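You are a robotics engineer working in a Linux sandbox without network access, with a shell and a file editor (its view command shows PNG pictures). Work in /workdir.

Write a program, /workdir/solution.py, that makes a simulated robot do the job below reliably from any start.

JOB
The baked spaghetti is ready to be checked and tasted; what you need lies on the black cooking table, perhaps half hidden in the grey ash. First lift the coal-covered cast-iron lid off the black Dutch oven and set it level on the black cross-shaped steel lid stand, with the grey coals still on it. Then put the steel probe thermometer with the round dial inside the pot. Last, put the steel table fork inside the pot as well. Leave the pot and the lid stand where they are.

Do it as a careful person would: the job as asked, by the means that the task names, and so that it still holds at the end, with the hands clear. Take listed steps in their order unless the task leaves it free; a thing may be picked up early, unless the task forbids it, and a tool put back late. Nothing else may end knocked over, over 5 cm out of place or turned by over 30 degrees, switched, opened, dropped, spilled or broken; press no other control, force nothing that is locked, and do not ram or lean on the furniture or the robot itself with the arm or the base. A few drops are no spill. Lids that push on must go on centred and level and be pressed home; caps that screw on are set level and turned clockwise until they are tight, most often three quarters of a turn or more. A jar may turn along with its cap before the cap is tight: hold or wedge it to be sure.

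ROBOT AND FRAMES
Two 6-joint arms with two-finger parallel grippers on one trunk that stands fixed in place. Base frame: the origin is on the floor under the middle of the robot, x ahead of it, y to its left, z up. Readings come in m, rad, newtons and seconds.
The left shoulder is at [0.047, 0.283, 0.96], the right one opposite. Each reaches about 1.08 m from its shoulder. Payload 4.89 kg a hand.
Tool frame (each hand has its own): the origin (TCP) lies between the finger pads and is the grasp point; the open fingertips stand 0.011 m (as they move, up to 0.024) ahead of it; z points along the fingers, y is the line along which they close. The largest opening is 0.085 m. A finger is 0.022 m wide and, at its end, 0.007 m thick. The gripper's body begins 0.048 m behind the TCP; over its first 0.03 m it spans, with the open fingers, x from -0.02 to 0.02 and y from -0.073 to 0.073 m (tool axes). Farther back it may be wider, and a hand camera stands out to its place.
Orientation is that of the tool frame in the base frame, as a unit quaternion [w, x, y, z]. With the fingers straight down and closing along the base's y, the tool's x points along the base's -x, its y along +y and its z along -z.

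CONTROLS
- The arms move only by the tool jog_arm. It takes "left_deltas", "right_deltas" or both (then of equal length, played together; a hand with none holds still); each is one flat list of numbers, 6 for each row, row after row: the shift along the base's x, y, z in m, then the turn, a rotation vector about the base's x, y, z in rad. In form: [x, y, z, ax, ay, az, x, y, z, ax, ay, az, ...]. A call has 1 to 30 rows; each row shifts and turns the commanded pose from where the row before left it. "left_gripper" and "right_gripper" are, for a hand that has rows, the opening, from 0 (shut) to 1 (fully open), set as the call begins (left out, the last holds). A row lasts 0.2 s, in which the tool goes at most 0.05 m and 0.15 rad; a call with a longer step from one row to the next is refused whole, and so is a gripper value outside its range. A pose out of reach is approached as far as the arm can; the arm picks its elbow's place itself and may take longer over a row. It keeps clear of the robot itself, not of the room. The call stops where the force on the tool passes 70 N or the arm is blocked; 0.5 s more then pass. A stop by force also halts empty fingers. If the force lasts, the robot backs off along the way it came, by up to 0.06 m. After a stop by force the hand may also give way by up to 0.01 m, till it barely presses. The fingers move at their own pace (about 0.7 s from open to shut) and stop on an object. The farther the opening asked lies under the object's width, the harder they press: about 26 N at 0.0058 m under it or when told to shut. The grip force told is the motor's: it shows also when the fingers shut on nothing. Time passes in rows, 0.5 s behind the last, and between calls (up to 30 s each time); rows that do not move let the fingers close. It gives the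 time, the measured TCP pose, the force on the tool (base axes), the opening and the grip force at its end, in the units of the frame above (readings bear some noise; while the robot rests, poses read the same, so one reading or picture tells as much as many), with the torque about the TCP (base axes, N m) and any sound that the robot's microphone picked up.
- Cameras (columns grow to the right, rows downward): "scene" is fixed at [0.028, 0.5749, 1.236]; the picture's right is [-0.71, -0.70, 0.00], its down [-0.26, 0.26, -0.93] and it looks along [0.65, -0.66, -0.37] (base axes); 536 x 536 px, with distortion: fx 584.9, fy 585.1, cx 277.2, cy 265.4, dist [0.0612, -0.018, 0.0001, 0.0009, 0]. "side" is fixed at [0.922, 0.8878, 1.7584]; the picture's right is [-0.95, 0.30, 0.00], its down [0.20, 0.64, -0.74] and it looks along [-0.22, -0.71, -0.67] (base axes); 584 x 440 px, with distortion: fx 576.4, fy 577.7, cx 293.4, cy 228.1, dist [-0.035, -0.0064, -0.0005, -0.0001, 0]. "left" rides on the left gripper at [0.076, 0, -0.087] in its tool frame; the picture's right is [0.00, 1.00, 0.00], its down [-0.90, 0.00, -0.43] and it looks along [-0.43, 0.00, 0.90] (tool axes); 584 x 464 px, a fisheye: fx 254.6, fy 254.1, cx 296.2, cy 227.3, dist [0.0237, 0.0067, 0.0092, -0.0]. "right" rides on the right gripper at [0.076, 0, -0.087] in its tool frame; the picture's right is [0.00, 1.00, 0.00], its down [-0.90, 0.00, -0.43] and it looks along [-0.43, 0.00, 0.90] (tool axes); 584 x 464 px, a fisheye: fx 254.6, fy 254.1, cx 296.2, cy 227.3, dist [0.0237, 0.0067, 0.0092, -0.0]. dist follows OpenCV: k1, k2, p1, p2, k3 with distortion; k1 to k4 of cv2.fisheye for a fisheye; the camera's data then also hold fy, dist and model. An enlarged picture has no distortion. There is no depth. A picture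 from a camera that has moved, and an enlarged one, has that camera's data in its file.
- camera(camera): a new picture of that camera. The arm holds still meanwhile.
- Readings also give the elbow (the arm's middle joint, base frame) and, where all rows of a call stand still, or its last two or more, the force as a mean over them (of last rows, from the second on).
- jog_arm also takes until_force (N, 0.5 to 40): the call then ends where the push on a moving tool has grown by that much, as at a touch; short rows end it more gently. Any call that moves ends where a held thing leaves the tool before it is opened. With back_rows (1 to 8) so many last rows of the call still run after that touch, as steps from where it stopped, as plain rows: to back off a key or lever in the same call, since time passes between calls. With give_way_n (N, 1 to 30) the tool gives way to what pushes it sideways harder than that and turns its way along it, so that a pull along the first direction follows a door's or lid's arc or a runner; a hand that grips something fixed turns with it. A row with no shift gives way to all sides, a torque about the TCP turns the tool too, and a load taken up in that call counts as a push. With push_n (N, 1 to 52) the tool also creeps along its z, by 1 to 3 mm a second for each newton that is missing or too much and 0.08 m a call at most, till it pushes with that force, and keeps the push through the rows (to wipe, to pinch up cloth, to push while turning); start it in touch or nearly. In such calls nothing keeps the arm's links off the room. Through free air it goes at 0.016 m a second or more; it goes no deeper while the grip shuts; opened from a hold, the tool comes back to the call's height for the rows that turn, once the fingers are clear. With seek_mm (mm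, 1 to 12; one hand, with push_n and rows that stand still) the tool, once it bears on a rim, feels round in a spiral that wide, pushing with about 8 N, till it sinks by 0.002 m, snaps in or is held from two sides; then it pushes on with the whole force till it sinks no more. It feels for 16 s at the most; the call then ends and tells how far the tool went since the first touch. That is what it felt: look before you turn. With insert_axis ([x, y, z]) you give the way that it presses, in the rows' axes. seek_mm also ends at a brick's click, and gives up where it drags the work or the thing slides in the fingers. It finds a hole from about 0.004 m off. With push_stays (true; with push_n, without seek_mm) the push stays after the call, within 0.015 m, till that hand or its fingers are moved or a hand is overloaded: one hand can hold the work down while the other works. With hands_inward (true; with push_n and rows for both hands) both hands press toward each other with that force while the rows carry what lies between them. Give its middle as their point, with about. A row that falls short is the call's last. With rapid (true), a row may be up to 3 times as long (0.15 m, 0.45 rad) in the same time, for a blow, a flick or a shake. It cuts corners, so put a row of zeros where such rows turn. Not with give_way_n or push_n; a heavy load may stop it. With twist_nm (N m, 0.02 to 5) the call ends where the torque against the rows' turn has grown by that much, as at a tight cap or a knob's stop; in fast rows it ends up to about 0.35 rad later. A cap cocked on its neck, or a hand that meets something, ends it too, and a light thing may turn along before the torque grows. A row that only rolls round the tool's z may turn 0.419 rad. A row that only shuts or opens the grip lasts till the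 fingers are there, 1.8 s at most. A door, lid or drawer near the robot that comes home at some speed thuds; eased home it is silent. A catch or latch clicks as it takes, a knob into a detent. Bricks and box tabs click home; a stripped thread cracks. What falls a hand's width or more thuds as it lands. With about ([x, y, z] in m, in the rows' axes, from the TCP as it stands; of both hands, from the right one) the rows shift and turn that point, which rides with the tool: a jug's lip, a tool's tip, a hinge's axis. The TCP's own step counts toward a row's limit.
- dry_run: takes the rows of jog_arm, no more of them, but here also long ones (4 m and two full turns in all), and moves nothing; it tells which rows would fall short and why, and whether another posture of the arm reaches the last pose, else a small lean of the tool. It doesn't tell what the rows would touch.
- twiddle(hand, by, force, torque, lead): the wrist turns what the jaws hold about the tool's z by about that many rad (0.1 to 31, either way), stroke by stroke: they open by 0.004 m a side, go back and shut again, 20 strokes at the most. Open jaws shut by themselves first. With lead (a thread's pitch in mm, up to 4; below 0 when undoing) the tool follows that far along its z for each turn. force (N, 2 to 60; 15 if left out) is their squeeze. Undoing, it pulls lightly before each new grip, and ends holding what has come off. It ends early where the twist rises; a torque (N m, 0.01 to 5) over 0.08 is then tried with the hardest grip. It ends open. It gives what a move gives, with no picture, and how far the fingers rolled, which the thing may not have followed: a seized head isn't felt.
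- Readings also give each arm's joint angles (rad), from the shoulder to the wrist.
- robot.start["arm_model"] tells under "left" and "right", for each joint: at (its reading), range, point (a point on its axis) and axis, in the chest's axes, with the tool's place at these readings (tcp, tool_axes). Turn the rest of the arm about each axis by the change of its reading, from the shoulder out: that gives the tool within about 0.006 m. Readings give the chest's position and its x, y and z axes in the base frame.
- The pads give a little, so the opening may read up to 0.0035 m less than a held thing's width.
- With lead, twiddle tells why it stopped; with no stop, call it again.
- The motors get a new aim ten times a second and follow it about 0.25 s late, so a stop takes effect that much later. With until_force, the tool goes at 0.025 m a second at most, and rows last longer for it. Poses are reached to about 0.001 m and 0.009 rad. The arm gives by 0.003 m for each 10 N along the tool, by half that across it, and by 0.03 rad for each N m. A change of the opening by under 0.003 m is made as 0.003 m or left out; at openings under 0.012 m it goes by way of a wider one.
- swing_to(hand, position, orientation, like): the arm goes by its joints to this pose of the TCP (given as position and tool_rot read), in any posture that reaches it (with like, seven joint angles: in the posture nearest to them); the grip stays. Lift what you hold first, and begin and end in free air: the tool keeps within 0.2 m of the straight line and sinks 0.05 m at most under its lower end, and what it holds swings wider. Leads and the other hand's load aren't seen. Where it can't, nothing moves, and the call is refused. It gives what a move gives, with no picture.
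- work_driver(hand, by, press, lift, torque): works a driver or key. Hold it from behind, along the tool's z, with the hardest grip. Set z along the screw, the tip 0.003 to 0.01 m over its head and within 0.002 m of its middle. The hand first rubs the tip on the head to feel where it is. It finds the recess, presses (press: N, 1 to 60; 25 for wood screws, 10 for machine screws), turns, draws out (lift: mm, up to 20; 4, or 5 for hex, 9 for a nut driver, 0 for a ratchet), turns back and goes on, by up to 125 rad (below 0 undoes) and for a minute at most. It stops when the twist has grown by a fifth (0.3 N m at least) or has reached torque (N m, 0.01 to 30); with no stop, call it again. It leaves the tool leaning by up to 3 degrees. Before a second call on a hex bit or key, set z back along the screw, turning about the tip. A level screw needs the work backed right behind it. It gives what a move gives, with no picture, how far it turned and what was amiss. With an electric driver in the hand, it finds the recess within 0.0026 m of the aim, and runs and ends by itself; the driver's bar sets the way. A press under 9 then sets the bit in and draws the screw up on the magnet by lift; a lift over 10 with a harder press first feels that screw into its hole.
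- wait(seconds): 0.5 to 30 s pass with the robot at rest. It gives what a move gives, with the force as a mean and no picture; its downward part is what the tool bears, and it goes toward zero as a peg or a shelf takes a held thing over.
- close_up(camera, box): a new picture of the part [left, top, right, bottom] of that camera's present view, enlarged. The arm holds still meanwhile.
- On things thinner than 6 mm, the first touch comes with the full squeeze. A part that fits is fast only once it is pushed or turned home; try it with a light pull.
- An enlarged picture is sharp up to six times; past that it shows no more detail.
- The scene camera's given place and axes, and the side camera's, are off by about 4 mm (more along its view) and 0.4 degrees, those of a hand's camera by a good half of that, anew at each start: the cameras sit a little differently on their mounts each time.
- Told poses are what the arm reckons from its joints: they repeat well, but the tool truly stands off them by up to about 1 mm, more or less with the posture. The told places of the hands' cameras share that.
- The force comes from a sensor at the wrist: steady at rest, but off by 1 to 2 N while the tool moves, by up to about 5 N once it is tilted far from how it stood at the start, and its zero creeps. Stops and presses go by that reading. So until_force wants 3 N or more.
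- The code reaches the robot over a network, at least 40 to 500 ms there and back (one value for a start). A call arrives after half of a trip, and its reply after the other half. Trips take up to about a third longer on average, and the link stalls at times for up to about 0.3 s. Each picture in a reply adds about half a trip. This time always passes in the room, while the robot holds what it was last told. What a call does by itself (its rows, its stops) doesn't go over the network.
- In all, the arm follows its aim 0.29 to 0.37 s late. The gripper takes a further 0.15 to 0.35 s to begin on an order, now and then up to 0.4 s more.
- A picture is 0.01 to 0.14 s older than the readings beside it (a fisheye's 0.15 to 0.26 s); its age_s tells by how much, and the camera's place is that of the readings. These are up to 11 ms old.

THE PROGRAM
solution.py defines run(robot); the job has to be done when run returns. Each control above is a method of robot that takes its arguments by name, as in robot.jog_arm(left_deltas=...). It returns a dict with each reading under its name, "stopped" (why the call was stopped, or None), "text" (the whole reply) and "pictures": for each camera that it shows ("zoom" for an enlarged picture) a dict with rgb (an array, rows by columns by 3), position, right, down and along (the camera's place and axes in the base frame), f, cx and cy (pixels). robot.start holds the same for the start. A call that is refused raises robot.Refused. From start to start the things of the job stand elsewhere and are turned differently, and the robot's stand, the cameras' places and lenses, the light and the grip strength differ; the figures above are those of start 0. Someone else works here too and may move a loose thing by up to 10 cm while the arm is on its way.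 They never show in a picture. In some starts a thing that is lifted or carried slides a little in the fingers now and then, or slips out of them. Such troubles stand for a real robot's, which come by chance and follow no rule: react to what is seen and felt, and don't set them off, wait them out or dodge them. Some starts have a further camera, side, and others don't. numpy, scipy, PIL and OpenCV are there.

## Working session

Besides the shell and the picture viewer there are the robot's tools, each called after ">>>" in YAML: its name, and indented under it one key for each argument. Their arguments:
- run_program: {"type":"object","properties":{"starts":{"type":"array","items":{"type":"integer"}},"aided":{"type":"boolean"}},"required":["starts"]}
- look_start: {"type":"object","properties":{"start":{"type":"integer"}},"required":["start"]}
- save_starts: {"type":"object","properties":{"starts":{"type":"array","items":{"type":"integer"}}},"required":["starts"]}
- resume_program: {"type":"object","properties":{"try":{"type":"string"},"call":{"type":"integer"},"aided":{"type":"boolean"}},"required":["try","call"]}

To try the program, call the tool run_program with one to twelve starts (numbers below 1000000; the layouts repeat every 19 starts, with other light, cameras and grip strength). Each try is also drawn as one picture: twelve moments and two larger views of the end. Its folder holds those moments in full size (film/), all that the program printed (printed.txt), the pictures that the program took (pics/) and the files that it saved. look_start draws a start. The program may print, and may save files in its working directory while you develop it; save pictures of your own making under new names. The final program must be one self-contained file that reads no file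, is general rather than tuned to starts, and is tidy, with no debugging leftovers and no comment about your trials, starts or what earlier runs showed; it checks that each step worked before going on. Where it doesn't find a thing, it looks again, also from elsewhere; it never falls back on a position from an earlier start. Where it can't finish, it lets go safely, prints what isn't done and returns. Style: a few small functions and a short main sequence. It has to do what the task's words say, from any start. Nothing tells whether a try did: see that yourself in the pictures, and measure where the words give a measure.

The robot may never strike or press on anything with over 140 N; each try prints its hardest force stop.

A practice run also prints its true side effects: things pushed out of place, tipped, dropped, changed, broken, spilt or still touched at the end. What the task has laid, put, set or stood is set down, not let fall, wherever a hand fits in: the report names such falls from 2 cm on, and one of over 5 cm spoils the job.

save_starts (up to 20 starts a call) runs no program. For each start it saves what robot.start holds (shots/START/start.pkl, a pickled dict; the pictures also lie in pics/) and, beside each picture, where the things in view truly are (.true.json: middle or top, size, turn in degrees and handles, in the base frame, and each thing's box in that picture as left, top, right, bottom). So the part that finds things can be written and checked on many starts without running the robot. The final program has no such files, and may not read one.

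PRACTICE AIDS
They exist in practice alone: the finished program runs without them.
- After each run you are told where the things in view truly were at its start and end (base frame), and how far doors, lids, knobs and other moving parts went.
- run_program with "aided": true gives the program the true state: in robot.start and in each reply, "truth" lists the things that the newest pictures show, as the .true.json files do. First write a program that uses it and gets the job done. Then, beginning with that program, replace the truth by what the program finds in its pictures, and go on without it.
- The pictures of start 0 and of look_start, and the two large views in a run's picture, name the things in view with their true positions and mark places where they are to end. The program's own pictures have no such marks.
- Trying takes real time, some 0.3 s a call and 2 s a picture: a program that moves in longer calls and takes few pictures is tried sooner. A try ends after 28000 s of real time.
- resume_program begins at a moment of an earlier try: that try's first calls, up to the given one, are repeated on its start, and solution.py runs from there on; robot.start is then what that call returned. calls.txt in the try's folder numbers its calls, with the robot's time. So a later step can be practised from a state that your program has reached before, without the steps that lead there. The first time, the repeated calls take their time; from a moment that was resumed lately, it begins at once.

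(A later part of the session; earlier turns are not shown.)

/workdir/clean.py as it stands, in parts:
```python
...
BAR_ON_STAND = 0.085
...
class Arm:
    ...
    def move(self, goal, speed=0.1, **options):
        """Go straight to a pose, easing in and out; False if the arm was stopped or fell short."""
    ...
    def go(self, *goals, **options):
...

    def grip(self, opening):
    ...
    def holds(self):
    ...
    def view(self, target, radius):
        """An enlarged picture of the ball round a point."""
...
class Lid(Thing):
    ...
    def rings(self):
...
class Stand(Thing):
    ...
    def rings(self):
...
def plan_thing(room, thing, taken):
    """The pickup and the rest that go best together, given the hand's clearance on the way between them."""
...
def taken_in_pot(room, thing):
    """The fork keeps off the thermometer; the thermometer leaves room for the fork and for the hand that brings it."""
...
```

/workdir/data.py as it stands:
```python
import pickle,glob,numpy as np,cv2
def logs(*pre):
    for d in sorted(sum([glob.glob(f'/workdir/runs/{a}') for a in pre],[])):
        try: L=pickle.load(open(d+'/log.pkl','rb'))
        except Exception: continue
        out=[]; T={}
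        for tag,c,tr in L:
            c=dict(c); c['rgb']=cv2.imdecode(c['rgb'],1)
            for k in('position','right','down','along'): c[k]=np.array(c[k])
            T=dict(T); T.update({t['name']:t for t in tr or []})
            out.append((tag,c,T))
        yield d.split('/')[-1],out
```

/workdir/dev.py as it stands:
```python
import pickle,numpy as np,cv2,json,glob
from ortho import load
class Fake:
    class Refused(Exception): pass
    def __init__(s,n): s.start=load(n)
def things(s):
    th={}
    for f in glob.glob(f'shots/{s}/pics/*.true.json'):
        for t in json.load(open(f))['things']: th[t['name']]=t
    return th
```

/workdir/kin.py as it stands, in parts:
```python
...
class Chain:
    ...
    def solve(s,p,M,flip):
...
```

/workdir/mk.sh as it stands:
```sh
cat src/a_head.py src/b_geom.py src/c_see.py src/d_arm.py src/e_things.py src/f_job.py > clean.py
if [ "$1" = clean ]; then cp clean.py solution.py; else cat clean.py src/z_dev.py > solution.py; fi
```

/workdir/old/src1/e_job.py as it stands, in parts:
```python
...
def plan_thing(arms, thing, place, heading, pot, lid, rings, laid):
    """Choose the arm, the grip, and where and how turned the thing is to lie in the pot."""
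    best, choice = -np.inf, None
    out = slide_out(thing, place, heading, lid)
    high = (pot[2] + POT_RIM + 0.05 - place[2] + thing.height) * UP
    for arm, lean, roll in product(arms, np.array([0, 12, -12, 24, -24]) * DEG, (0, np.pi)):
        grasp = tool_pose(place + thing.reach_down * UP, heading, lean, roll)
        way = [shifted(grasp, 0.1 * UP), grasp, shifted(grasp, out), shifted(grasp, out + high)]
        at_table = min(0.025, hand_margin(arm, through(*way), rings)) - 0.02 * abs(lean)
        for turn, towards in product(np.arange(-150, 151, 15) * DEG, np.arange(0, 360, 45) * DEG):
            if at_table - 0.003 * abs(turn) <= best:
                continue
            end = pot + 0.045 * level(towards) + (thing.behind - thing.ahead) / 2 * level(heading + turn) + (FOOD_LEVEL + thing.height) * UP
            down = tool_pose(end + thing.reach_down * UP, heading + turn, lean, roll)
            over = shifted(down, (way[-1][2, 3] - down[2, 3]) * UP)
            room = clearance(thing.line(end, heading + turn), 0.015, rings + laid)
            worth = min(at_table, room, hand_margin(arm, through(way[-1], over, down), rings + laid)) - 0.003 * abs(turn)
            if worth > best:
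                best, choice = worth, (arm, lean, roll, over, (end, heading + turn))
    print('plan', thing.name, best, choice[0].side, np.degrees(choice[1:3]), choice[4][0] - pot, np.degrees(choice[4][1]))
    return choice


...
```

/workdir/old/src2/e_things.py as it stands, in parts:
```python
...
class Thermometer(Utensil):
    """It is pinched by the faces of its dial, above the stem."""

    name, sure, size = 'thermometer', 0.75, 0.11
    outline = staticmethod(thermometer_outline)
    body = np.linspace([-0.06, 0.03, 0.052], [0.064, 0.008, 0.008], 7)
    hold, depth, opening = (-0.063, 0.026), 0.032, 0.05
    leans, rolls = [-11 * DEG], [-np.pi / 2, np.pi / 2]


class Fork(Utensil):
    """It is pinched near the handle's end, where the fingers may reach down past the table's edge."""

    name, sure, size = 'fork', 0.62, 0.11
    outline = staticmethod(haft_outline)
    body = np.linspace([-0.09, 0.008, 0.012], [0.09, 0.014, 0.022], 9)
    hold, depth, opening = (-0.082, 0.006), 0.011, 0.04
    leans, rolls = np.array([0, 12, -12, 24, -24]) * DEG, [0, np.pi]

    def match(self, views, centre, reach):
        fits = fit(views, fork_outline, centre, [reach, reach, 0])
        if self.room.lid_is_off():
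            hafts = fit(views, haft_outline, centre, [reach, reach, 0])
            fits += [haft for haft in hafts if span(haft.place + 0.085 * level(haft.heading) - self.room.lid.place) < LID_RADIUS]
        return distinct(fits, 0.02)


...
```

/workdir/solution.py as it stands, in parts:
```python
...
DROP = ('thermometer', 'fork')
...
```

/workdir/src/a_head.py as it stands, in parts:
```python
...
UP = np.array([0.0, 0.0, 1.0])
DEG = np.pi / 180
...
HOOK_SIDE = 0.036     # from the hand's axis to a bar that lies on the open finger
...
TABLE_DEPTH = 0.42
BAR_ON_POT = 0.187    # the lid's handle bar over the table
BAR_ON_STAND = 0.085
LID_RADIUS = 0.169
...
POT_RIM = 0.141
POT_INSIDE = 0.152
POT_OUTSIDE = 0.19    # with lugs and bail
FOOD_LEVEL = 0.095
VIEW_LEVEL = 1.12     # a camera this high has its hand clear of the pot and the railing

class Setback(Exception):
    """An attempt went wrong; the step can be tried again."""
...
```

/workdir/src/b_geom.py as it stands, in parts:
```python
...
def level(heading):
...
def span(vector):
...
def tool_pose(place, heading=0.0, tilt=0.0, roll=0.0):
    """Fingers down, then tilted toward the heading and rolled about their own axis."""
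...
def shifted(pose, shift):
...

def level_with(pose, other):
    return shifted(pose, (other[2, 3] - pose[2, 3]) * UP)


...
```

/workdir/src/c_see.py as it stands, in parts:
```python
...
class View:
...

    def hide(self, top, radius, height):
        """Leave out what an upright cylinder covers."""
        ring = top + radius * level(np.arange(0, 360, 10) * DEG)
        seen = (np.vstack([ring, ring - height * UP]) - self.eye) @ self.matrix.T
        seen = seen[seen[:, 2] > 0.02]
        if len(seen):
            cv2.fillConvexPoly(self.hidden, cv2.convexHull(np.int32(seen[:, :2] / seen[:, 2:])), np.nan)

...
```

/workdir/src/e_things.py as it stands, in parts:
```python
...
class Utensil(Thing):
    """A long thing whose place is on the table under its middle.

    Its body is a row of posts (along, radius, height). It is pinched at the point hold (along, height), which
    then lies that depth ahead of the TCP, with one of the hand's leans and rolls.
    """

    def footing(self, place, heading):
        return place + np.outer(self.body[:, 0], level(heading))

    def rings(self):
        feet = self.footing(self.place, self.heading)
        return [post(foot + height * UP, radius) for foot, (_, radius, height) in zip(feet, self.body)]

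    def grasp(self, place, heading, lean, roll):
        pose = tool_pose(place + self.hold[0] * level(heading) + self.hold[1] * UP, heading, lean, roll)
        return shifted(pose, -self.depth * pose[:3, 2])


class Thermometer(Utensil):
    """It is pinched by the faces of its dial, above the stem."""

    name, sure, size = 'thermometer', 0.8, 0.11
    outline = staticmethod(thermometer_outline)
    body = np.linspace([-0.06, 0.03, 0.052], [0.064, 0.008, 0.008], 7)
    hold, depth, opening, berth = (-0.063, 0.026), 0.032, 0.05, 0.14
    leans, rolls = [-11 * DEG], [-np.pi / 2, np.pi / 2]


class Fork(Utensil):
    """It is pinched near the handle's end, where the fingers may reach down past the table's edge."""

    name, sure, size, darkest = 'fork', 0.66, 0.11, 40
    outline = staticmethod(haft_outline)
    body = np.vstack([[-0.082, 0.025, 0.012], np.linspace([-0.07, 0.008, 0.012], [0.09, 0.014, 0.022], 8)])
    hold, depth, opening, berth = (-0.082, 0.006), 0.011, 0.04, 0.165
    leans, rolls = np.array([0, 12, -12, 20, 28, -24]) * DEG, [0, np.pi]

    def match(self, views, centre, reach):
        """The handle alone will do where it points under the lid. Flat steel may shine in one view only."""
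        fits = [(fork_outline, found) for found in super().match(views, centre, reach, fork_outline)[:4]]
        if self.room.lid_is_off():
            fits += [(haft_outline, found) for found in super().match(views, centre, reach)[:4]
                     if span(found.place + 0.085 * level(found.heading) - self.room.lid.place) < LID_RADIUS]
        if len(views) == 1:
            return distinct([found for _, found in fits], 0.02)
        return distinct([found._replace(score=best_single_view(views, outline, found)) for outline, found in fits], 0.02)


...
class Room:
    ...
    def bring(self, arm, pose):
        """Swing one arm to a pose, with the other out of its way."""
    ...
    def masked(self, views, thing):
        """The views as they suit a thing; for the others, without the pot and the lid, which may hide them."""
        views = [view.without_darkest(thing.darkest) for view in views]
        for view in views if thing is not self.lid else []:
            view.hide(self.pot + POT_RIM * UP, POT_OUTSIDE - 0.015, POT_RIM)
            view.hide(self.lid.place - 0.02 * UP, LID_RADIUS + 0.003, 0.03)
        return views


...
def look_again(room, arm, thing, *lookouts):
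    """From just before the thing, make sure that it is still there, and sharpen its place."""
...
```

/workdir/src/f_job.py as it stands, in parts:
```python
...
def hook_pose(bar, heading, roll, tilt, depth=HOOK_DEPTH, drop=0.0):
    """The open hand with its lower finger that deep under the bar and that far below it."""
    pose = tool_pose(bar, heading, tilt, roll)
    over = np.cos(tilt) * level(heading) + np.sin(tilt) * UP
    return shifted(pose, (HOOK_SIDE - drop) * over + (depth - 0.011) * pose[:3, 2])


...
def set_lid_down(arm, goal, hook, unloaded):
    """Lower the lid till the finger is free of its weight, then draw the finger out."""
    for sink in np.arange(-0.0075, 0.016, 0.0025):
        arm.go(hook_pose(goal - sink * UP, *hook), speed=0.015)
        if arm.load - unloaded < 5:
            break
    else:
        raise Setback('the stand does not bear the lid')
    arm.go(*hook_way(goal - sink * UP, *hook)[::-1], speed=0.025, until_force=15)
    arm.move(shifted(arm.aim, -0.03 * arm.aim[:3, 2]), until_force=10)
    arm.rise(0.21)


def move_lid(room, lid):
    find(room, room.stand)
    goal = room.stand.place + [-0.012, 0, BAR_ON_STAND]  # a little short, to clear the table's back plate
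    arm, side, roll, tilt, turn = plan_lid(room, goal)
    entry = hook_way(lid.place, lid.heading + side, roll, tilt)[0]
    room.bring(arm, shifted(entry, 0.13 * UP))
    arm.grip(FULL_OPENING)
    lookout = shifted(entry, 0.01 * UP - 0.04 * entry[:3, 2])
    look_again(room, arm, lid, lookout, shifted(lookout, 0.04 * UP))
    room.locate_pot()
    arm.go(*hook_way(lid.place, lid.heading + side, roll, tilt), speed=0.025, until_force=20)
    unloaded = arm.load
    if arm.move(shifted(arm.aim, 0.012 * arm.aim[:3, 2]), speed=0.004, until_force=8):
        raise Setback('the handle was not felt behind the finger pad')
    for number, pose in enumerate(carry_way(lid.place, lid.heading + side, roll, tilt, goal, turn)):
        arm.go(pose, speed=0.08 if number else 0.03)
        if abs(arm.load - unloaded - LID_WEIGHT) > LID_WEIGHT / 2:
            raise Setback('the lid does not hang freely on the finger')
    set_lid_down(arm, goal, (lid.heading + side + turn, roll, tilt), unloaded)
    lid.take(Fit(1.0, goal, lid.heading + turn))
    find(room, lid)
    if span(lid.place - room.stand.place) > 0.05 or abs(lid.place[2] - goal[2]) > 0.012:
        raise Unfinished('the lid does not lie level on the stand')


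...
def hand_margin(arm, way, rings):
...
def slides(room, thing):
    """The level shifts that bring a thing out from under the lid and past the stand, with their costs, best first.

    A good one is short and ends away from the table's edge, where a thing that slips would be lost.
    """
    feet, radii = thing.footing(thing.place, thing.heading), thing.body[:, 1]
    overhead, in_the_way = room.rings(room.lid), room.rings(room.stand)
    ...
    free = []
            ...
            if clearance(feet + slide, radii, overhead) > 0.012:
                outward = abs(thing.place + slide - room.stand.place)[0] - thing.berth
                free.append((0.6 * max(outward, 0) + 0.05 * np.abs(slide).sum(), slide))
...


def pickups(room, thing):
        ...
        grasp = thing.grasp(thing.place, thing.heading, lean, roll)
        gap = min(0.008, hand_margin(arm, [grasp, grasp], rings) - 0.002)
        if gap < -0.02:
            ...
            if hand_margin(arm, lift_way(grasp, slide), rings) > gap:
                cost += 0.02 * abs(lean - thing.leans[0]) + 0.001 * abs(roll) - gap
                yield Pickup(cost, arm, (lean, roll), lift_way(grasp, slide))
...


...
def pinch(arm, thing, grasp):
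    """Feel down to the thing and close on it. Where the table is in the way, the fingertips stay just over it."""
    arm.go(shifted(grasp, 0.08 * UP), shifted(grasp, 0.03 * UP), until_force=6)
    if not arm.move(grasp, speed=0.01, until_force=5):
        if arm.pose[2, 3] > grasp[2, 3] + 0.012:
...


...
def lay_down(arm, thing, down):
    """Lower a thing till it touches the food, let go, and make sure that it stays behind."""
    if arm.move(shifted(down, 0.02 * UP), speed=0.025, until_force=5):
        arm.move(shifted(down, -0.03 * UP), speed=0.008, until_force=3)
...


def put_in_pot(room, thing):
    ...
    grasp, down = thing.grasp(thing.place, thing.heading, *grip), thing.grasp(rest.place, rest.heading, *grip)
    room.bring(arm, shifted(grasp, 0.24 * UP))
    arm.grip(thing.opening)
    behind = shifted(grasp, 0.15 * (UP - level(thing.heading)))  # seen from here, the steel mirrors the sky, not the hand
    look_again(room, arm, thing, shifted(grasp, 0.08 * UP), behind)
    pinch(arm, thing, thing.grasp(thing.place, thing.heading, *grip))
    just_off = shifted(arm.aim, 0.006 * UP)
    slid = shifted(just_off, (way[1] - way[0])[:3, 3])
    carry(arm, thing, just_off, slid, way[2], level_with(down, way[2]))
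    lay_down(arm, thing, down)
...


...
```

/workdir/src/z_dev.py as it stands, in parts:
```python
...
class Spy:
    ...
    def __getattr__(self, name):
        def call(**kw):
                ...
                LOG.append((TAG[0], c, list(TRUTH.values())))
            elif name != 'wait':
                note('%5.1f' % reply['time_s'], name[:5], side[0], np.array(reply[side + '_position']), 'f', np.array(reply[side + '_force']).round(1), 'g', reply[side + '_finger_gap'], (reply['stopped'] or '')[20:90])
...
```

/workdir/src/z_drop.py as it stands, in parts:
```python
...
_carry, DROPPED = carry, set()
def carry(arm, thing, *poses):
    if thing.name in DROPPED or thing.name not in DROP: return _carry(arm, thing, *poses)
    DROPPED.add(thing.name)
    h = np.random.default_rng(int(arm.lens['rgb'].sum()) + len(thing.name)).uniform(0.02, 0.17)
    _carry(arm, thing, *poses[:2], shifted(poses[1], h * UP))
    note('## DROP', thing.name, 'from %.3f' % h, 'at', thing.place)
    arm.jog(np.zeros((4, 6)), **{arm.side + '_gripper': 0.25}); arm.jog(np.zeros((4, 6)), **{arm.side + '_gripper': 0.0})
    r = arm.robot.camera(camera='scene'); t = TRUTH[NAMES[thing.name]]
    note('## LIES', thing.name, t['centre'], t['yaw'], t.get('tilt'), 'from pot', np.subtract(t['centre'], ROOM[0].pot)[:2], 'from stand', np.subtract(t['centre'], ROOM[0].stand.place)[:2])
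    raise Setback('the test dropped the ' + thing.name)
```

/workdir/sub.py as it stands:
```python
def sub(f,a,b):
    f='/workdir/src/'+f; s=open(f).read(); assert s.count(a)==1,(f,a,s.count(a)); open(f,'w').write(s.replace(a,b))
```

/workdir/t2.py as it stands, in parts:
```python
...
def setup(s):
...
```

```bash
cd /workdir && cp -r src old/src5 && python3 t2.py | cut -d'|' -f2,3 > plans_before.txt; cat t2.py; python3 - <<'E'
from sub import sub
sub('a_head.py','POT_OUTSIDE = 0.19    # with lugs and bail\n','POT_OUTSIDE = 0.19    # with lugs and bail\nPOT_BOTTOM = 0.135\n')
sub('c_see.py','''    def hide(self, top, radius, height):
        """Leave out what an upright cylinder covers."""
        ring = top + radius * level(np.arange(0, 360, 10) * DEG)
        seen = (np.vstack([ring, ring - height * UP]) - self.eye) @ self.matrix.T
''','''    def hide(self, top, height, top_radius, bottom_radius):
        """Leave out what a round, upright body covers."""
        spokes = level(np.arange(0, 360, 10) * DEG)
        seen = (top + np.vstack([top_radius * spokes, bottom_radius * spokes - height * UP]) - self.eye) @ self.matrix.T
''')
sub('e_things.py','''            view.hide(self.pot + POT_RIM * UP, POT_OUTSIDE - 0.015, POT_RIM)
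            view.hide(self.lid.place - 0.02 * UP, LID_RADIUS + 0.003, 0.03)
''','''            view.hide(self.pot + POT_RIM * UP, POT_RIM - 0.02, POT_OUTSIDE - 0.015, POT_BOTTOM)
            view.hide(self.lid.place - 0.02 * UP, 0.03, LID_RADIUS + 0.003, LID_RADIUS + 0.003)
''')
sub('e_things.py','''    Its body is a row of posts (along, radius, height). It is pinched at the point hold (along, height), which
    then lies that depth ahead of the TCP, with one of the hand's leans and rolls.
''','''    Its body is a row of posts (along, radius, height). It is pinched at the point hold (along, height), which then
    lies that depth ahead of the TCP. The hand follows its slope, takes one of the rolls, and may lean about the
    line along which it closes. It is lifted no farther in front of the stand than its berth, if that can be done.
''')
sub('e_things.py','''        pose = tool_pose(place + self.hold[0] * level(heading) + self.hold[1] * UP, heading, lean, roll)
        return shifted(pose, -self.depth * pose[:3, 2])
''','''        pose = tool_pose(place + self.hold[0] * level(heading) + self.hold[1] * UP, heading, self.slope, roll)
        pose[:3, :3] = pose[:3, :3] @ Rotation.from_euler('y', lean).as_matrix()
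        return drawn_back(pose, self.depth)
''')
sub('e_things.py',"    leans, rolls = [-11 * DEG], [-np.pi / 2, np.pi / 2]","    slope, rolls, leans = -11 * DEG, [-np.pi / 2, np.pi / 2], np.arange(-60, 61, 15) * DEG")
sub('e_things.py',"    leans, rolls = np.array([0, 12, -12, 20, 28, -24]) * DEG, [0, np.pi]","    slope, rolls, leans = 0.0, [0, np.pi], np.array([-28, -24, -20, -12, 0, 12, 20, 24, 28]) * DEG")
sub('b_geom.py','''def level_with(pose, other):''','''def drawn_back(pose, distance):
    return shifted(pose, -distance * pose[:3, 2])


def level_with(pose, other):''')
sub('f_job.py',"    return shifted(pose, (HOOK_SIDE - drop) * over + (depth - 0.011) * pose[:3, 2])","    return drawn_back(shifted(pose, (HOOK_SIDE - drop) * over), 0.011 - depth)")
sub('f_job.py',"arm.move(shifted(arm.aim, -0.03 * arm.aim[:3, 2]), until_force=10)","arm.move(drawn_back(arm.aim, 0.03), until_force=10)")
sub('f_job.py',"lookout = shifted(entry, 0.01 * UP - 0.04 * entry[:3, 2])","lookout = shifted(drawn_back(entry, 0.04), 0.01 * UP)")
sub('f_job.py',"arm.move(shifted(arm.aim, 0.012 * arm.aim[:3, 2]), speed","arm.move(drawn_back(arm.aim, -0.012), speed")
sub('f_job.py',"hand_margin(arm, [grasp, grasp], rings)","hand_margin(arm, [drawn_back(grasp, 0.08), grasp], rings)")
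sub('f_job.py',"0.02 * abs(lean - thing.leans[0])","0.02 * abs(lean)")
sub('f_job.py',"    arm.go(shifted(grasp, 0.08 * UP), shifted(grasp, 0.03 * UP), until_force=6)\n","    arm.go(level_with(drawn_back(grasp, 0.08), arm.aim), until_force=6)\n    arm.go(drawn_back(grasp, 0.08), drawn_back(grasp, 0.03), until_force=6)\n")
sub('f_job.py','''def carry(arm, thing, *poses):
    """Take the held thing through the poses. Its place follows, to be looked at first if it slips out."""
    for pose in poses:
        start = arm.pose
        arrived = arm.move(pose, speed=0.07)
        thing.place = thing.place + (arm.pose - start)[:3, 3] * [1, 1, 0]
        if not (arrived and arm.holds()):
            raise Setback(f'the {thing.name} ' + ('met something' if arm.holds() else 'slipped out of the fingers'))
''','''def carry(room, arm, thing, *poses):
    """Take the held thing through the poses. If it slips out, it is looked for first below where that happened."""
    in_hand = np.linalg.solve(arm.pose, [*thing.place, 1])
    for pose in poses:
        arrived = arm.move(pose, speed=0.07)
        if not arm.holds():
            thing.place[:2] = (arm.pose @ in_hand)[:2]
            if span(thing.place - room.pot) < POT_INSIDE - 0.04:
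                return print(f'The {thing.name} slipped out over the food and fell into the pot.')
            raise Setback(f'the {thing.name} slipped out of the fingers')
        if not arrived:
            raise Setback(f'the {thing.name} met something')
''')
sub('f_job.py',"    if arm.move(shifted(down, 0.02 * UP), speed=0.025, until_force=5):","    if arm.holds() and arm.move(shifted(down, 0.02 * UP), speed=0.025, until_force=5):")
sub('f_job.py','''    room.bring(arm, shifted(grasp, 0.24 * UP))
    arm.grip(thing.opening)
    behind = shifted(grasp, 0.15 * (UP - level(thing.heading)))  # seen from here, the steel mirrors the sky, not the hand
    look_again(room, arm, thing, shifted(grasp, 0.08 * UP), behind)
''','''    near = drawn_back(grasp, 0.08)
    over = shifted(near, 0.08 * UP)
    behind = shifted(over, -0.15 * level(thing.heading))  # seen from here, the steel mirrors the sky, not the hand
    room.bring(arm, shifted(over, 0.08 * UP))
    arm.grip(thing.opening)
    look_again(room, arm, thing, near, over, behind)
''')
sub('f_job.py',"    carry(arm, thing, just_off,","    carry(room, arm, thing, just_off,")
sub('z_drop.py',"def carry(arm, thing, *poses):\n    if thing.name in DROPPED or thing.name not in DROP: return _carry(arm, thing, *poses)","def carry(room, arm, thing, *poses):\n    if thing.name in DROPPED or thing.name not in DROP: return _carry(room, arm, thing, *poses)")
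sub('z_drop.py',"    _carry(arm, thing, *poses[:2], shifted(poses[1], h * UP))\n","    _carry(room, arm, thing, *poses[:2], shifted(poses[1], h * UP))\n    thing.place[:2] += (poses[1] - poses[0])[:2, 3]\n")
sub('z_dev.py',"elif name != 'wait':","elif name not in ('wait', 'camera'):")
E
sh mk.sh; python3 t2.py | cut -d'|' -f2,3 > plans_after.txt; paste -d'\n' plans_before.txt plans_after.txt | tr -s ' ' | cut -c1-200; grep -n "def mask" -A6 see.py
```

```text
import os; os.environ['OMP_NUM_THREADS']=os.environ['OPENBLAS_NUM_THREADS']='1'
from dev import *
import clean
from clean import *
import time,sys
np.set_printoptions(precision=3, suppress=True, linewidth=220)
def setup(s):
    r=Fake(s); T=things(s); room=Room(r)
    room.lid.place=np.array(T['dutch oven lid']['handles'][0]); room.lid.heading=T['dutch oven lid']['yaw']*DEG; room.locate_pot()
    room.stand.place=np.array([*T['lid stand top']['top'][:2],.7]); room.stand.heading=(T['lid stand top']['yaw']+45)*DEG
    for th,n in((room.thermometer,'probe thermometer'),(room.fork,'fork')):
        th.place=np.array([*T[n]['centre'][:2],.7]); th.heading=T[n]['yaw']*DEG
    return room
def spy(fn,*a):
    out={}
    def prof(frame,ev,arg):
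        if ev=='return' and frame.f_code is fn.__code__: out['best']=frame.f_locals.get('best',frame.f_locals.get('least'))
    sys.setprofile(prof)
    try: r=fn(*a)
    except Unfinished: r=None
    finally: sys.setprofile(None)
    return r,out['best']
def one(s):
    room=setup(s); t=time.time(); goal=room.stand.place+[-.012,0,BAR_ON_STAND]
    c,b=spy(plan_lid,room,goal); o='%d lid %.3f %s %s '%(s,b,c[0].side[0],np.degrees(c[1:]).round())
    room.lid.place=goal; laid=[]
    for th in(room.thermometer,room.fork):
        (p,r),b=spy(plan_thing,room,th,taken_in_pot(room,th))
        so=(p.way[1]-p.way[0])[:,3]; down=th.grasp(r.place,r.heading,*p.grip)
        m0=hand_margin(p.arm,p.way,room.rings(room.lid)); mg=hand_margin(p.arm,[p.way[2],level_with(down,p.way[2]),down],room.rings(room.lid,*laid))
        sp=clearance(th.footing(r.place,r.heading),th.body[:,1],room.rings(*laid))
        o+='| %s %.3f m%.3f %.3f %s %s %s %s %d sp%.3f '%(th.name[:2],b,m0,mg,so[:2],p.arm.side[0],np.degrees(p.grip).round(),(r.place-room.pot)[:2].round(2),round(r.heading/DEG),sp)
        th.place,th.heading=r.place,r.heading; laid=[th]
    return o+'%.0fs'%(time.time()-t)
if __name__=='__main__':
    import multiprocessing as mp
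    with mp.Pool(4) as P:
        for o in P.map(one,range(19)): print(o)
 th 0.029 m0.008 0.054 [0.017 0.047] r [-11. -90.] [ 0. -0.06] -165 sp0.046 | fo 0.002 m0.013 0.025 [0. 0.15] l [0. 0.] [0.02 0.03] 0 sp0.026 4s
 th 0.029 m0.008 0.054 [0.017 0.047] r [ 0. -90.] [ 0. -0.06] -165 sp0.046 | fo 0.002 m0.013 0.025 [0. 0.15] l [0. 0.] [0.02 0.03] 0 sp0.026 5s
 th 0.000 m0.013 0.054 [0.06 0. ] r [-11. -90.] [ 0. -0.06] -165 sp0.046 | fo 0.002 m0.012 0.025 [0. 0.15] l [0. 0.] [0.02 0.03] 0 sp0.026 3s
 th 0.000 m0.013 0.054 [0.06 0. ] r [ 0. -90.] [ 0. -0.06] -165 sp0.046 | fo 0.002 m0.012 0.025 [0. 0.15] l [0. 0.] [0.02 0.03] 0 sp0.026 3s
 th 0.000 m0.013 0.040 [0.06 0. ] r [-11. -90.] [-0.03 -0.05] -15 sp0.027 | fo 0.020 m0.032 0.003 [0. 0.15] l [12. 0.] [0.02 0.03] -30 sp0.038 9s
 th 0.000 m0.013 0.040 [0.06 0. ] r [ 0. -90.] [-0.03 -0.05] -15 sp0.027 | fo 0.020 m0.032 0.003 [0. 0.15] l [-12. 0.] [0.02 0.03] -30 sp0.038 10s
 th 0.007 m0.014 0.054 [0.049 0.009] r [-11. -90.] [ 0. -0.06] -165 sp0.046 | fo 0.002 m0.013 0.025 [0. 0.15] r [0. 0.] [0.02 0.03] 0 sp0.026 3s
 th 0.007 m0.014 0.054 [0.049 0.009] r [ 0. -90.] [ 0. -0.06] -165 sp0.046 | fo 0.002 m0.013 0.025 [0. 0.15] r [0. 0.] [0.02 0.03] 0 sp0.026 4s
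 th -0.001 m0.013 0.040 [0.06 0. ] r [-11. -90.] [0.03 0.05] -45 sp0.027 | fo 0.028 m0.035 0.014 [-0.024 0.138] r [ 20. 180.] [ 0.02 -0.03] -15 sp0.021 7s
 th -0.001 m0.013 0.040 [0.06 0. ] r [ 0. -90.] [0.03 0.05] -45 sp0.027 | fo 0.024 m0.016 0.007 [0. 0.15] r [ 24. 180.] [ 0.02 -0.03] -15 sp0.021 9s
 th 0.007 m0.014 0.047 [0.049 0.009] r [-11. -90.] [ 0. -0.09] -165 sp0.025 | fo 0.004 m0.013 0.017 [0. 0.15] l [0. 0.] [0.02 0.03] -15 sp0.033 4s
 th 0.007 m0.014 0.047 [0.049 0.009] r [ 0. -90.] [ 0. -0.09] -165 sp0.025 | fo 0.004 m0.013 0.017 [0. 0.15] l [0. 0.] [0.02 0.03] -15 sp0.033 4s
 th 0.000 m0.013 0.047 [0.06 0. ] r [-11. -90.] [ 0. -0.09] -165 sp0.025 | fo 0.028 m0.035 0.014 [-0.024 0.138] r [ 20. 180.] [0.03 0.02] -15 sp0.021 10s
 th -0.001 m0.013 0.040 [0.06 0. ] r [ 0. -90.] [0.03 0.05] -45 sp0.027 | fo 0.024 m0.016 0.007 [0. 0.15] r [ 24. 180.] [ 0.02 -0.03] -15 sp0.021 11s
 th 0.000 m0.013 0.054 [0.06 0. ] r [-11. -90.] [ 0. -0.06] -165 sp0.046 | fo 0.012 m0.010 0.010 [0. 0.15] r [12. 0.] [0.02 0.03] 0 sp0.026 5s
 th 0.000 m0.013 0.054 [0.06 0. ] r [ 0. -90.] [ 0. -0.06] -165 sp0.046 | fo 0.012 m0.010 0.010 [0. 0.15] r [-12. 0.] [0.02 0.03] 0 sp0.026 6s
 th 0.037 m0.020 0.054 [ 0.01 -0.059] r [-11. -90.] [ 0. -0.06] -165 sp0.046 | fo -0.006 m0.038 0.025 [0.005 0.03 ] r [0. 0.] [0.02 0.03] 0 sp0.026 4s
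 th 0.037 m0.020 0.054 [ 0.01 -0.059] r [ 0. -90.] [ 0. -0.06] -165 sp0.046 | fo -0.006 m0.038 0.025 [0.005 0.03 ] r [0. 0.] [0.02 0.03] 0 sp0.026 4s
 th 0.000 m0.013 0.030 [0.06 0. ] r [-11. -90.] [ 0. -0.06] -165 sp0.046 | fo 0.007 m0.032 0.015 [0. 0.15] r [12. 0.] [0.02 0.03] 0 sp0.026 4s
 th 0.000 m0.013 0.030 [0.06 0. ] r [ 0. -90.] [ 0. -0.06] -165 sp0.046 | fo 0.007 m0.032 0.015 [0. 0.15] r [-12. 0.] [0.02 0.03] 0 sp0.026 5s
 th 0.026 m0.019 0.031 [0.019 0.023] r [-11. -90.] [-0.04 -0.07] -195 sp0.025 | fo 0.007 m0.031 0.015 [0. 0.15] l [12. 0.] [0.02 0.03] 0 sp0.026 4s
 th 0.026 m0.019 0.031 [0.019 0.023] r [ 0. -90.] [-0.04 -0.07] -195 sp0.025 | fo 0.007 m0.031 0.015 [0. 0.15] l [-12. 0.] [0.02 0.03] 0 sp0.026 5s
 th 0.000 m0.013 0.054 [0.06 0. ] r [-11. -90.] [ 0. -0.06] -165 sp0.046 | fo 0.007 m0.032 0.015 [0. 0.15] r [12. 0.] [0.02 0.03] 0 sp0.026 4s
 th 0.000 m0.013 0.054 [0.06 0. ] r [ 0. -90.] [ 0. -0.06] -165 sp0.046 | fo 0.007 m0.032 0.015 [0. 0.15] r [-12. 0.] [0.02 0.03] 0 sp0.026 4s
 th 0.000 m0.013 0.047 [0.06 0. ] r [-11. -90.] [ 0. -0.09] -165 sp0.025 | fo 0.028 m0.035 0.014 [-0.024 0.138] r [ 20. 180.] [0.03 0.02] -15 sp0.021 8s
 th -0.001 m0.013 0.040 [0.06 0. ] r [ 0. -90.] [0.03 0.05] -45 sp0.027 | fo 0.024 m0.016 0.007 [0. 0.15] r [ 24. 180.] [ 0.02 -0.03] -15 sp0.021 9s
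 th 0.000 m0.013 0.054 [0.06 0. ] r [-11. -90.] [ 0. -0.06] -165 sp0.046 | fo 0.002 m0.013 0.025 [0. 0.15] l [0. 0.] [0.02 0.03] 0 sp0.026 3s
 th 0.000 m0.013 0.054 [0.06 0. ] r [ 0. -90.] [ 0. -0.06] -165 sp0.046 | fo 0.002 m0.013 0.025 [0. 0.15] l [0. 0.] [0.02 0.03] 0 sp0.026 3s
 th 0.014 m0.017 0.054 [0.038 0.014] r [-11. -90.] [ 0. -0.06] -165 sp0.046 | fo 0.007 m0.032 0.015 [0. 0.15] l [12. 0.] [0.02 0.03] 0 sp0.026 4s
 th 0.014 m0.017 0.054 [0.038 0.014] r [ 0. -90.] [ 0. -0.06] -165 sp0.046 | fo 0.007 m0.032 0.015 [0. 0.15] l [-12. 0.] [0.02 0.03] 0 sp0.026 5s
 th 0.000 m0.013 0.054 [0.06 0. ] r [-11. -90.] [ 0. -0.06] -165 sp0.046 | fo 0.002 m0.013 0.025 [0. 0.15] r [0. 0.] [0.02 0.03] 0 sp0.026 3s
 th 0.000 m0.013 0.054 [0.06 0. ] r [ 0. -90.] [ 0. -0.06] -165 sp0.046 | fo 0.002 m0.013 0.025 [0. 0.15] r [0. 0.] [0.02 0.03] 0 sp0.026 3s
 th 0.000 m0.013 0.054 [0.06 0. ] r [-11. -90.] [ 0. -0.06] -165 sp0.046 | fo 0.002 m0.013 0.025 [0. 0.15] r [0. 0.] [0.02 0.03] 0 sp0.026 4s
 th 0.000 m0.013 0.054 [0.06 0. ] r [ 0. -90.] [ 0. -0.06] -165 sp0.046 | fo 0.002 m0.013 0.025 [0. 0.15] r [0. 0.] [0.02 0.03] 0 sp0.026 5s
 th 0.000 m0.013 0.047 [0.06 0. ] r [-11. -90.] [ 0. -0.09] -165 sp0.025 | fo 0.003 m0.013 0.017 [0. 0.15] l [0. 0.] [0.02 0.03] -15 sp0.033 3s
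 th 0.000 m0.013 0.047 [0.06 0. ] r [ 0. -90.] [ 0. -0.09] -165 sp0.025 | fo 0.003 m0.013 0.017 [0. 0.15] l [0. 0.] [0.02 0.03] -15 sp0.033 3s
 th 0.000 m0.013 0.054 [0.06 0. ] r [-11. -90.] [ 0. -0.06] -165 sp0.046 | fo 0.007 m0.032 0.015 [0. 0.15] l [12. 0.] [0.02 0.03] 0 sp0.026 5s
 th 0.000 m0.013 0.054 [0.06 0. ] r [ 0. -90.] [ 0. -0.06] -165 sp0.046 | fo 0.007 m0.032 0.015 [0. 0.15] l [-12. 0.] [0.02 0.03] 0 sp0.026 5s
41:def mask(v,T):
42-    bar=told(T,'lid')[0]; v.hide(np.array([*T['dutch oven']['centre'][:2],.7+POT_RIM]),POT_OUTSIDE-.015,POT_RIM); v.hide(bar-.02*UP,LID_RADIUS+.003,.03); return v
```

```bash
cd /workdir && sed -i 's/POT_OUTSIDE-.015,POT_RIM); v.hide(bar-.02\*UP,LID_RADIUS+.003,.03)/POT_RIM-.02,POT_OUTSIDE-.015,POT_BOTTOM); v.hide(bar-.02*UP,.03,LID_RADIUS+.003,LID_RADIUS+.003)/' see.py && cat > t22.py <<'E'
from t2 import *
def one(a):
    s,dx,dy,h=a; room=setup(s); room.lid.place=room.stand.place+[-.012,0,BAR_ON_STAND]; th=room.thermometer
    th.place=th.place+[dx,dy,0]; th.heading=h*DEG; dial=th.place-.063*level(th.heading); t=time.time()
    rp,rl=span(dial-room.pot),span(dial-room.lid.place)
    if rp<.165 or rl<.18: return '%d skip'%s
    try: p,r=plan_thing(room,th,taken_in_pot(room,th))
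    except Unfinished: return '%d %s rp %.3f rl %.3f NONE'%(s,a[1:],rp,rl)
    return '%d %s rp %.3f rl %.3f %s %s m%.3f sl%s %.0fs'%(s,a[1:],rp,rl,p.arm.side[0],np.degrees(p.grip).round(),hand_margin(p.arm,p.way,room.rings(room.lid)),(p.way[1]-p.way[0])[:2,3],time.time()-t)
if __name__=='__main__':
    import multiprocessing as mp
    with mp.Pool(4) as P:
        for o in P.map(one,[(s,*d) for s in (0,3,8,9,10,14) for d in ((.12,-.01,-108),(.18,-.03,-105),(.213,-.09,-152))]): print(o)
E
python3 t22.py
```

```text
0 (0.12, -0.01, -108) rp 0.173 rl 0.187 NONE
0 skip
0 skip
3 (0.12, -0.01, -108) rp 0.245 rl 0.187 r [-15. -90.] m-0.003 sl[-0.069 -0.012] 1s
3 (0.18, -0.03, -105) rp 0.215 rl 0.200 NONE
3 skip
8 skip
8 skip
8 (0.213, -0.09, -152) rp 0.232 rl 0.186 r [-15. -90.] m-0.016 sl[-0.236  0.042] 2s
9 (0.12, -0.01, -108) rp 0.293 rl 0.187 r [  0. -90.] m0.010 sl[-0.038 -0.014] 2s
9 (0.18, -0.03, -105) rp 0.265 rl 0.200 r [-15. -90.] m-0.002 sl[-0.118  0.021] 2s
9 (0.213, -0.09, -152) rp 0.182 rl 0.302 NONE
10 (0.12, -0.01, -108) rp 0.184 rl 0.187 NONE
10 skip
10 skip
14 (0.12, -0.01, -108) rp 0.235 rl 0.187 r [-30. -90.] m0.001 sl[-0.079  0.014] 2s
14 (0.18, -0.03, -105) rp 0.206 rl 0.200 NONE
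14 skip
```

```bash
cd /workdir && python3 - <<'E'
from sub import sub
sub('e_things.py',"hold, depth, opening, berth = (-0.063, 0.026), 0.032, 0.05, 0.14","hold, depth, opening = (-0.063, 0.026), 0.032, 0.05")
sub('e_things.py',"hold, depth, opening, berth = (-0.082, 0.006), 0.011, 0.04, 0.165","hold, depth, opening = (-0.082, 0.006), 0.011, 0.04")
sub('e_things.py',"    line along which it closes. It is lifted no farther in front of the stand than its berth, if that can be done.\n","    line along which it closes.\n")
sub('f_job.py',"- thing.berth","- SAFE_FRONT")
sub('a_head.py',"BAR_ON_POT =","SAFE_FRONT = 0.165    # up to so far in front of the stand, a thing lies well within the table\nBAR_ON_POT =")
E
sh mk.sh && (echo "DROP = ('thermometer', 'fork')"; cat src/z_drop.py) >> solution.py; python3 t2.py | cut -d'|' -f2 | tr -s ' ' | cut -c1-70 | sort | uniq -c | head -20
```

```text
      1  th -0.000 m0.019 0.047 [0.039 0.007] r [ 0. -90.] [ 0. -0.09] -165 sp
      1  th -0.001 m0.021 0.030 [0.04 0. ] r [ 0. -90.] [ 0. -0.06] -165 sp0.0
      1  th -0.001 m0.021 0.040 [0.04 0. ] r [ 0. -90.] [-0.03 -0.05] -15 sp0.
      1  th -0.001 m0.021 0.047 [0.04 0. ] r [ 0. -90.] [ 0. -0.09] -165 sp0.0
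      8  th -0.001 m0.021 0.054 [0.04 0. ] r [ 0. -90.] [ 0. -0.06] -165 sp0.0
      3  th -0.002 m0.021 0.040 [0.04 0. ] r [ 0. -90.] [0.03 0.05] -45 sp0.02
      1  th 0.000 m0.017 0.054 [0.038 0.014] r [ 0. -90.] [ 0. -0.06] -165 sp0
      1  th 0.011 m0.019 0.031 [0.019 0.023] r [ 0. -90.] [-0.04 -0.07] -195 s
      1  th 0.014 m0.008 0.054 [0.017 0.047] r [ 0. -90.] [ 0. -0.06] -165 sp0
      1  th 0.022 m0.020 0.054 [ 0.01 -0.059] r [ 0. -90.] [ 0. -0.06] -165 sp
```

>>> run_program:
  starts: [125,126,127,128,129,130]
  aided: true

```text
start 125: the program ran to its end; ended at 449 s after 169 calls; force stops 0; side effects: none; picture: runs/037_start125/film.png
truly, at the start (base frame, m): dutch oven lid middle [0.756, -0.323, 0.863], turned -3.0 degrees; lid stand top top [0.77, 0.16, 0.737], turned -135.0 degrees; probe thermometer middle [0.57, -0.071, 0.714], turned -90.0 degrees; dutch oven middle [0.755, -0.324, 0.777], turned -3.0 degrees; fork middle [0.61, 0.205, 0.71], turned 0.0 degrees; ashed coal middle [0.638, -0.272, 0.86], turned 102.0 degrees; ashed coal middle [0.627, -0.331, 0.857], turned 26.0 degrees; ashed coal middle [0.635, -0.382, 0.862], turned 89.0 degrees; ashed coal middle [0.678, -0.326, 0.86], turned -168.0 degrees; ashed coal middle [0.672, -0.225, 0.857], turned 69.0 degrees; ashed coal middle [0.712, -0.285, 0.858], turned -56.0 degrees; ashed coal middle [0.673, -0.418, 0.856], turned -23.0 degrees; ashed coal middle [0.727, -0.236, 0.861], turned -170.0 degrees; ashed coal middle [0.723, -0.38, 0.86], turned -117.0 degrees; ashed coal middle [0.74, -0.191, 0.857], turned 160.0 degrees; ashed coal middle [0.724, -0.447, 0.858], turned 147.0 degrees
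truly, at the end (base frame, m): dutch oven lid middle [0.757, 0.164, 0.761], turned 28.0 degrees; lid stand top top [0.77, 0.16, 0.737], turned -135.0 degrees; probe thermometer middle [0.754, -0.373, 0.804], turned -161.0 degrees; dutch oven middle [0.755, -0.324, 0.777], turned -3.0 degrees; fork middle [0.773, -0.294, 0.804], turned 2.0 degrees
truly, parts that move: wire bail turns from 0 (shut) to 90 (open) degrees: -0 at the start, -0 to -0 on the way, -0 at the end; thermometer needle turns from -83 (shut) to 186 (open) degrees: -0.6 at the start, -0.6 to -0.6 on the way, -0.6 at the end
Done: lid on its stand
Trying again, as the test dropped the thermometer.
Done: thermometer in the pot
Trying again, as the test dropped the fork.
Done: fork in the pot

start 126: the program ran to its end; ended at 426 s after 168 calls; force stops 0; side effects: none; picture: runs/037_start126/film.png
truly, at the start (base frame, m): dutch oven lid middle [0.795, -0.364, 0.863], turned 89.0 degrees; lid stand top top [0.87, 0.16, 0.737], turned -135.0 degrees; probe thermometer middle [0.67, -0.071, 0.714], turned -90.0 degrees; dutch oven middle [0.796, -0.365, 0.777], turned 89.0 degrees; fork middle [0.71, 0.205, 0.71], turned 0.0 degrees; ashed coal middle [0.673, -0.332, 0.857], turned 151.0 degrees; ashed coal middle [0.663, -0.384, 0.857], turned -108.0 degrees; ashed coal middle [0.705, -0.275, 0.86], turned -94.0 degrees; ashed coal middle [0.709, -0.396, 0.861], turned -78.0 degrees; ashed coal middle [0.742, -0.319, 0.861], turned -56.0 degrees; wire bail middle [0.701, -0.361, 0.835], turned to -0.0 degrees (shut 0.0, open 90.0); ashed coal middle [0.758, -0.241, 0.862], turned -14.0 degrees; ashed coal middle [0.699, -0.451, 0.857], turned 160.0 degrees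; ashed coal middle [0.758, -0.409, 0.858], turned 35.0 degrees; ashed coal middle [0.799, -0.293, 0.861], turned -168.0 degrees; ashed coal middle [0.813, -0.237, 0.856], turned -152.0 degrees
truly, at the end (base frame, m): dutch oven lid middle [0.861, 0.163, 0.761], turned 120.0 degrees; lid stand top top [0.87, 0.16, 0.737], turned -135.0 degrees; probe thermometer middle [0.795, -0.285, 0.804], turned 162.0 degrees; dutch oven middle [0.796, -0.365, 0.777], turned 89.0 degrees; fork middle [0.791, -0.399, 0.806], turned -29.0 degrees
truly, parts that move: wire bail turns from 0 (shut) to 90 (open) degrees: -0 at the start, -0 to -0 on the way, -0 at the end; thermometer needle turns from -83 (shut) to 186 (open) degrees: -0.6 at the start, -0.6 to 26.5 on the way, 26.5 at the end
Done: lid on its stand
Trying again, as the test dropped the thermometer.
Done: thermometer in the pot
Trying again, as the test dropped the fork.
Done: fork in the pot

start 127: the program ran to its end; ended at 440 s after 170 calls; force stops 0; side effects: none; picture: runs/037_start127/film.png
truly, at the start (base frame, m): dutch oven lid middle [0.658, -0.312, 0.863], turned -88.0 degrees; lid stand top top [0.72, 0.21, 0.737], turned -135.0 degrees; probe thermometer middle [0.52, -0.021, 0.714], turned -90.0 degrees; dutch oven middle [0.657, -0.311, 0.777], turned -88.0 degrees; fork middle [0.56, 0.255, 0.71], turned 0.0 degrees; ashed coal middle [0.618, -0.35, 0.858], turned -1.0 degrees; ashed coal middle [0.599, -0.284, 0.86], turned 158.0 degrees; ashed coal middle [0.567, -0.33, 0.859], turned -47.0 degrees; ashed coal middle [0.657, -0.383, 0.861], turned 15.0 degrees; ashed coal middle [0.557, -0.385, 0.86], turned -13.0 degrees; ashed coal middle [0.532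, -0.29, 0.858], turned 62.0 degrees; ashed coal middle [0.593, -0.427, 0.858], turned -113.0 degrees; ashed coal middle [0.713, -0.355, 0.861], turned 127.0 degrees; ashed coal middle [0.649, -0.235, 0.86], turned 107.0 degrees; ashed coal middle [0.692, -0.266, 0.858], turned -142.0 degrees; ashed coal middle [0.557, -0.238, 0.856], turned -108.0 degrees
truly, at the end (base frame, m): dutch oven lid middle [0.704, 0.216, 0.761], turned -148.0 degrees; lid stand top top [0.72, 0.21, 0.737], turned -135.0 degrees; probe thermometer middle [0.655, -0.373, 0.8], turned -167.0 degrees; dutch oven middle [0.657, -0.311, 0.777], turned -88.0 degrees; fork middle [0.674, -0.279, 0.806], turned -2.0 degrees
truly, parts that move: thermometer needle turns from -83 (shut) to 186 (open) degrees: -0.6 at the start, -0.6 to 26.1 on the way, 26.1 at the end; wire bail turns from 0 (shut) to 90 (open) degrees: -0 at the start, -0 to -0 on the way, -0 at the end
Done: lid on its stand
Trying again, as the test dropped the thermometer.
Done: thermometer in the pot
Trying again, as the test dropped the fork.
Done: fork in the pot

start 128: the program ran to its end; ended at 344 s after 181 calls; force stops 0; side effects: thermometer on the floor; picture: runs/037_start128/film.png
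truly, at the start (base frame, m): dutch oven lid middle [0.778, -0.246, 0.863], turned 90.0 degrees; lid stand top top [0.77, 0.16, 0.737], turned -135.0 degrees; probe thermometer middle [0.57, -0.071, 0.714], turned -90.0 degrees; dutch oven middle [0.78, -0.247, 0.777], turned 90.0 degrees; fork middle [0.61, 0.205, 0.71], turned 0.0 degrees; ashed coal middle [0.648, -0.269, 0.857], turned -107.0 degrees; ashed coal middle [0.656, -0.217, 0.857], turned 152.0 degrees; ashed coal middle [0.693, -0.279, 0.861], turned -77.0 degrees; ashed coal middle [0.685, -0.335, 0.857], turned 161.0 degrees; ashed coal middle [0.687, -0.159, 0.86], turned -93.0 degrees; ashed coal middle [0.725, -0.202, 0.861], turned -55.0 degrees; wire bail middle [0.685, -0.245, 0.835], turned to -0.0 degrees (shut 0.0, open 90.0); ashed coal middle [0.743, -0.292, 0.858], turned 36.0 degrees; ashed coal middle [0.734, -0.367, 0.86], turned -165.0 degrees; ashed coal middle [0.739, -0.124, 0.862], turned -13.0 degrees; ashed coal middle [0.786, -0.323, 0.86], turned -75.0 degrees
truly, at the end (base frame, m): dutch oven lid middle [0.758, 0.164, 0.761], turned -155.0 degrees; lid stand top top [0.77, 0.16, 0.737], turned -135.0 degrees; probe thermometer middle [0.639, 0.239, 0.014], turned 80.0 degrees; dutch oven middle [0.78, -0.247, 0.777], turned 90.0 degrees; fork middle [0.61, 0.205, 0.71], turned 0.0 degrees
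truly, parts that move: wire bail turns from 0 (shut) to 90 (open) degrees: -0 at the start, -0 to -0 on the way, -0 at the end; thermometer needle turns from -83 (shut) to 186 (open) degrees: -0.6 at the start, -0.6 to -0.6 on the way, -0.6 at the end
Done: lid on its stand
Trying again, as the test dropped the thermometer.
Not done: thermometer in the pot, fork in the pot (the thermometer was not found)

start 129: the program ran to its end; ended at 439 s after 183 calls; force stops 0; side effects: none; picture: runs/037_start129/film.png
truly, at the start (base frame, m): dutch oven lid middle [0.663, -0.401, 0.863], turned -167.0 degrees; lid stand top top [0.72, 0.11, 0.737], turned -135.0 degrees; probe thermometer middle [0.52, -0.121, 0.714], turned -90.0 degrees; dutch oven middle [0.663, -0.399, 0.777], turned -167.0 degrees; fork middle [0.56, 0.155, 0.71], turned 0.0 degrees; ashed coal middle [0.631, -0.463, 0.861], turned 47.0 degrees; ashed coal middle [0.713, -0.476, 0.861], turned 25.0 degrees; ashed coal middle [0.714, -0.425, 0.858], turned 139.0 degrees; ashed coal middle [0.66, -0.527, 0.857], turned -105.0 degrees; ashed coal middle [0.593, -0.413, 0.861], turned -64.0 degrees; ashed coal middle [0.597, -0.509, 0.86], turned 10.0 degrees; ashed coal middle [0.713, -0.524, 0.857], turned -4.0 degrees; ashed coal middle [0.736, -0.377, 0.86], turned 28.0 degrees; ashed coal middle [0.617, -0.368, 0.858], turned -80.0 degrees; ashed coal middle [0.769, -0.473, 0.857], turned -96.0 degrees; ashed coal middle [0.679, -0.337, 0.86], turned 79.0 degrees
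truly, at the end (base frame, m): dutch oven lid middle [0.707, 0.116, 0.761], turned -153.0 degrees; lid stand top top [0.72, 0.11, 0.737], turned -135.0 degrees; probe thermometer middle [0.703, -0.476, 0.804], turned -145.0 degrees; dutch oven middle [0.663, -0.399, 0.777], turned -167.0 degrees; fork middle [0.681, -0.37, 0.806], turned 3.0 degrees
truly, parts that move: thermometer needle turns from -83 (shut) to 186 (open) degrees: -0.6 at the start, -0.6 to 26.2 on the way, 26.2 at the end; wire bail turns from 0 (shut) to 90 (open) degrees: -0 at the start, -0 to -0 on the way, -0 at the end
Done: lid on its stand
Trying again, as the test dropped the thermometer.
Done: thermometer in the pot
Trying again, as the test dropped the fork.
Done: fork in the pot

start 130: the program ran to its end; ended at 354 s after 181 calls; force stops 0; side effects: thermometer on the floor; picture: runs/037_start130/film.png
truly, at the start (base frame, m): dutch oven lid middle [0.793, -0.401, 0.863], turned 175.0 degrees; lid stand top top [0.82, 0.11, 0.737], turned -135.0 degrees; probe thermometer middle [0.62, -0.121, 0.714], turned -90.0 degrees; dutch oven middle [0.794, -0.399, 0.777], turned 175.0 degrees; fork middle [0.66, 0.155, 0.71], turned 0.0 degrees; ashed coal middle [0.687, -0.322, 0.858], turned 150.0 degrees; ashed coal middle [0.668, -0.374, 0.856], turned -66.0 degrees; ashed coal middle [0.733, -0.291, 0.86], turned -110.0 degrees; ashed coal middle [0.668, -0.429, 0.862], turned 72.0 degrees; ashed coal middle [0.723, -0.391, 0.861], turned -81.0 degrees; ashed coal middle [0.76, -0.355, 0.858], turned -97.0 degrees; ashed coal middle [0.785, -0.308, 0.859], turned -144.0 degrees; ashed coal middle [0.698, -0.483, 0.86], turned -8.0 degrees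; ashed coal middle [0.744, -0.45, 0.861], turned 30.0 degrees
truly, at the end (base frame, m): dutch oven lid middle [0.811, 0.111, 0.761], turned -131.0 degrees; lid stand top top [0.82, 0.11, 0.737], turned -135.0 degrees; probe thermometer middle [0.75, 0.47, 0.014], turned 99.0 degrees; dutch oven middle [0.794, -0.399, 0.777], turned 175.0 degrees; fork middle [0.66, 0.155, 0.71], turned 0.0 degrees
truly, parts that move: thermometer needle turns from -83 (shut) to 186 (open) degrees: -0.6 at the start, -0.6 to -0.6 on the way, -0.6 at the end; wire bail turns from 0 (shut) to 90 (open) degrees: -0 at the start, -0 to -0 on the way, -0 at the end
Done: lid on its stand
Trying again, as the test dropped the thermometer.
Not done: thermometer in the pot, fork in the pot (the thermometer was not found)
```

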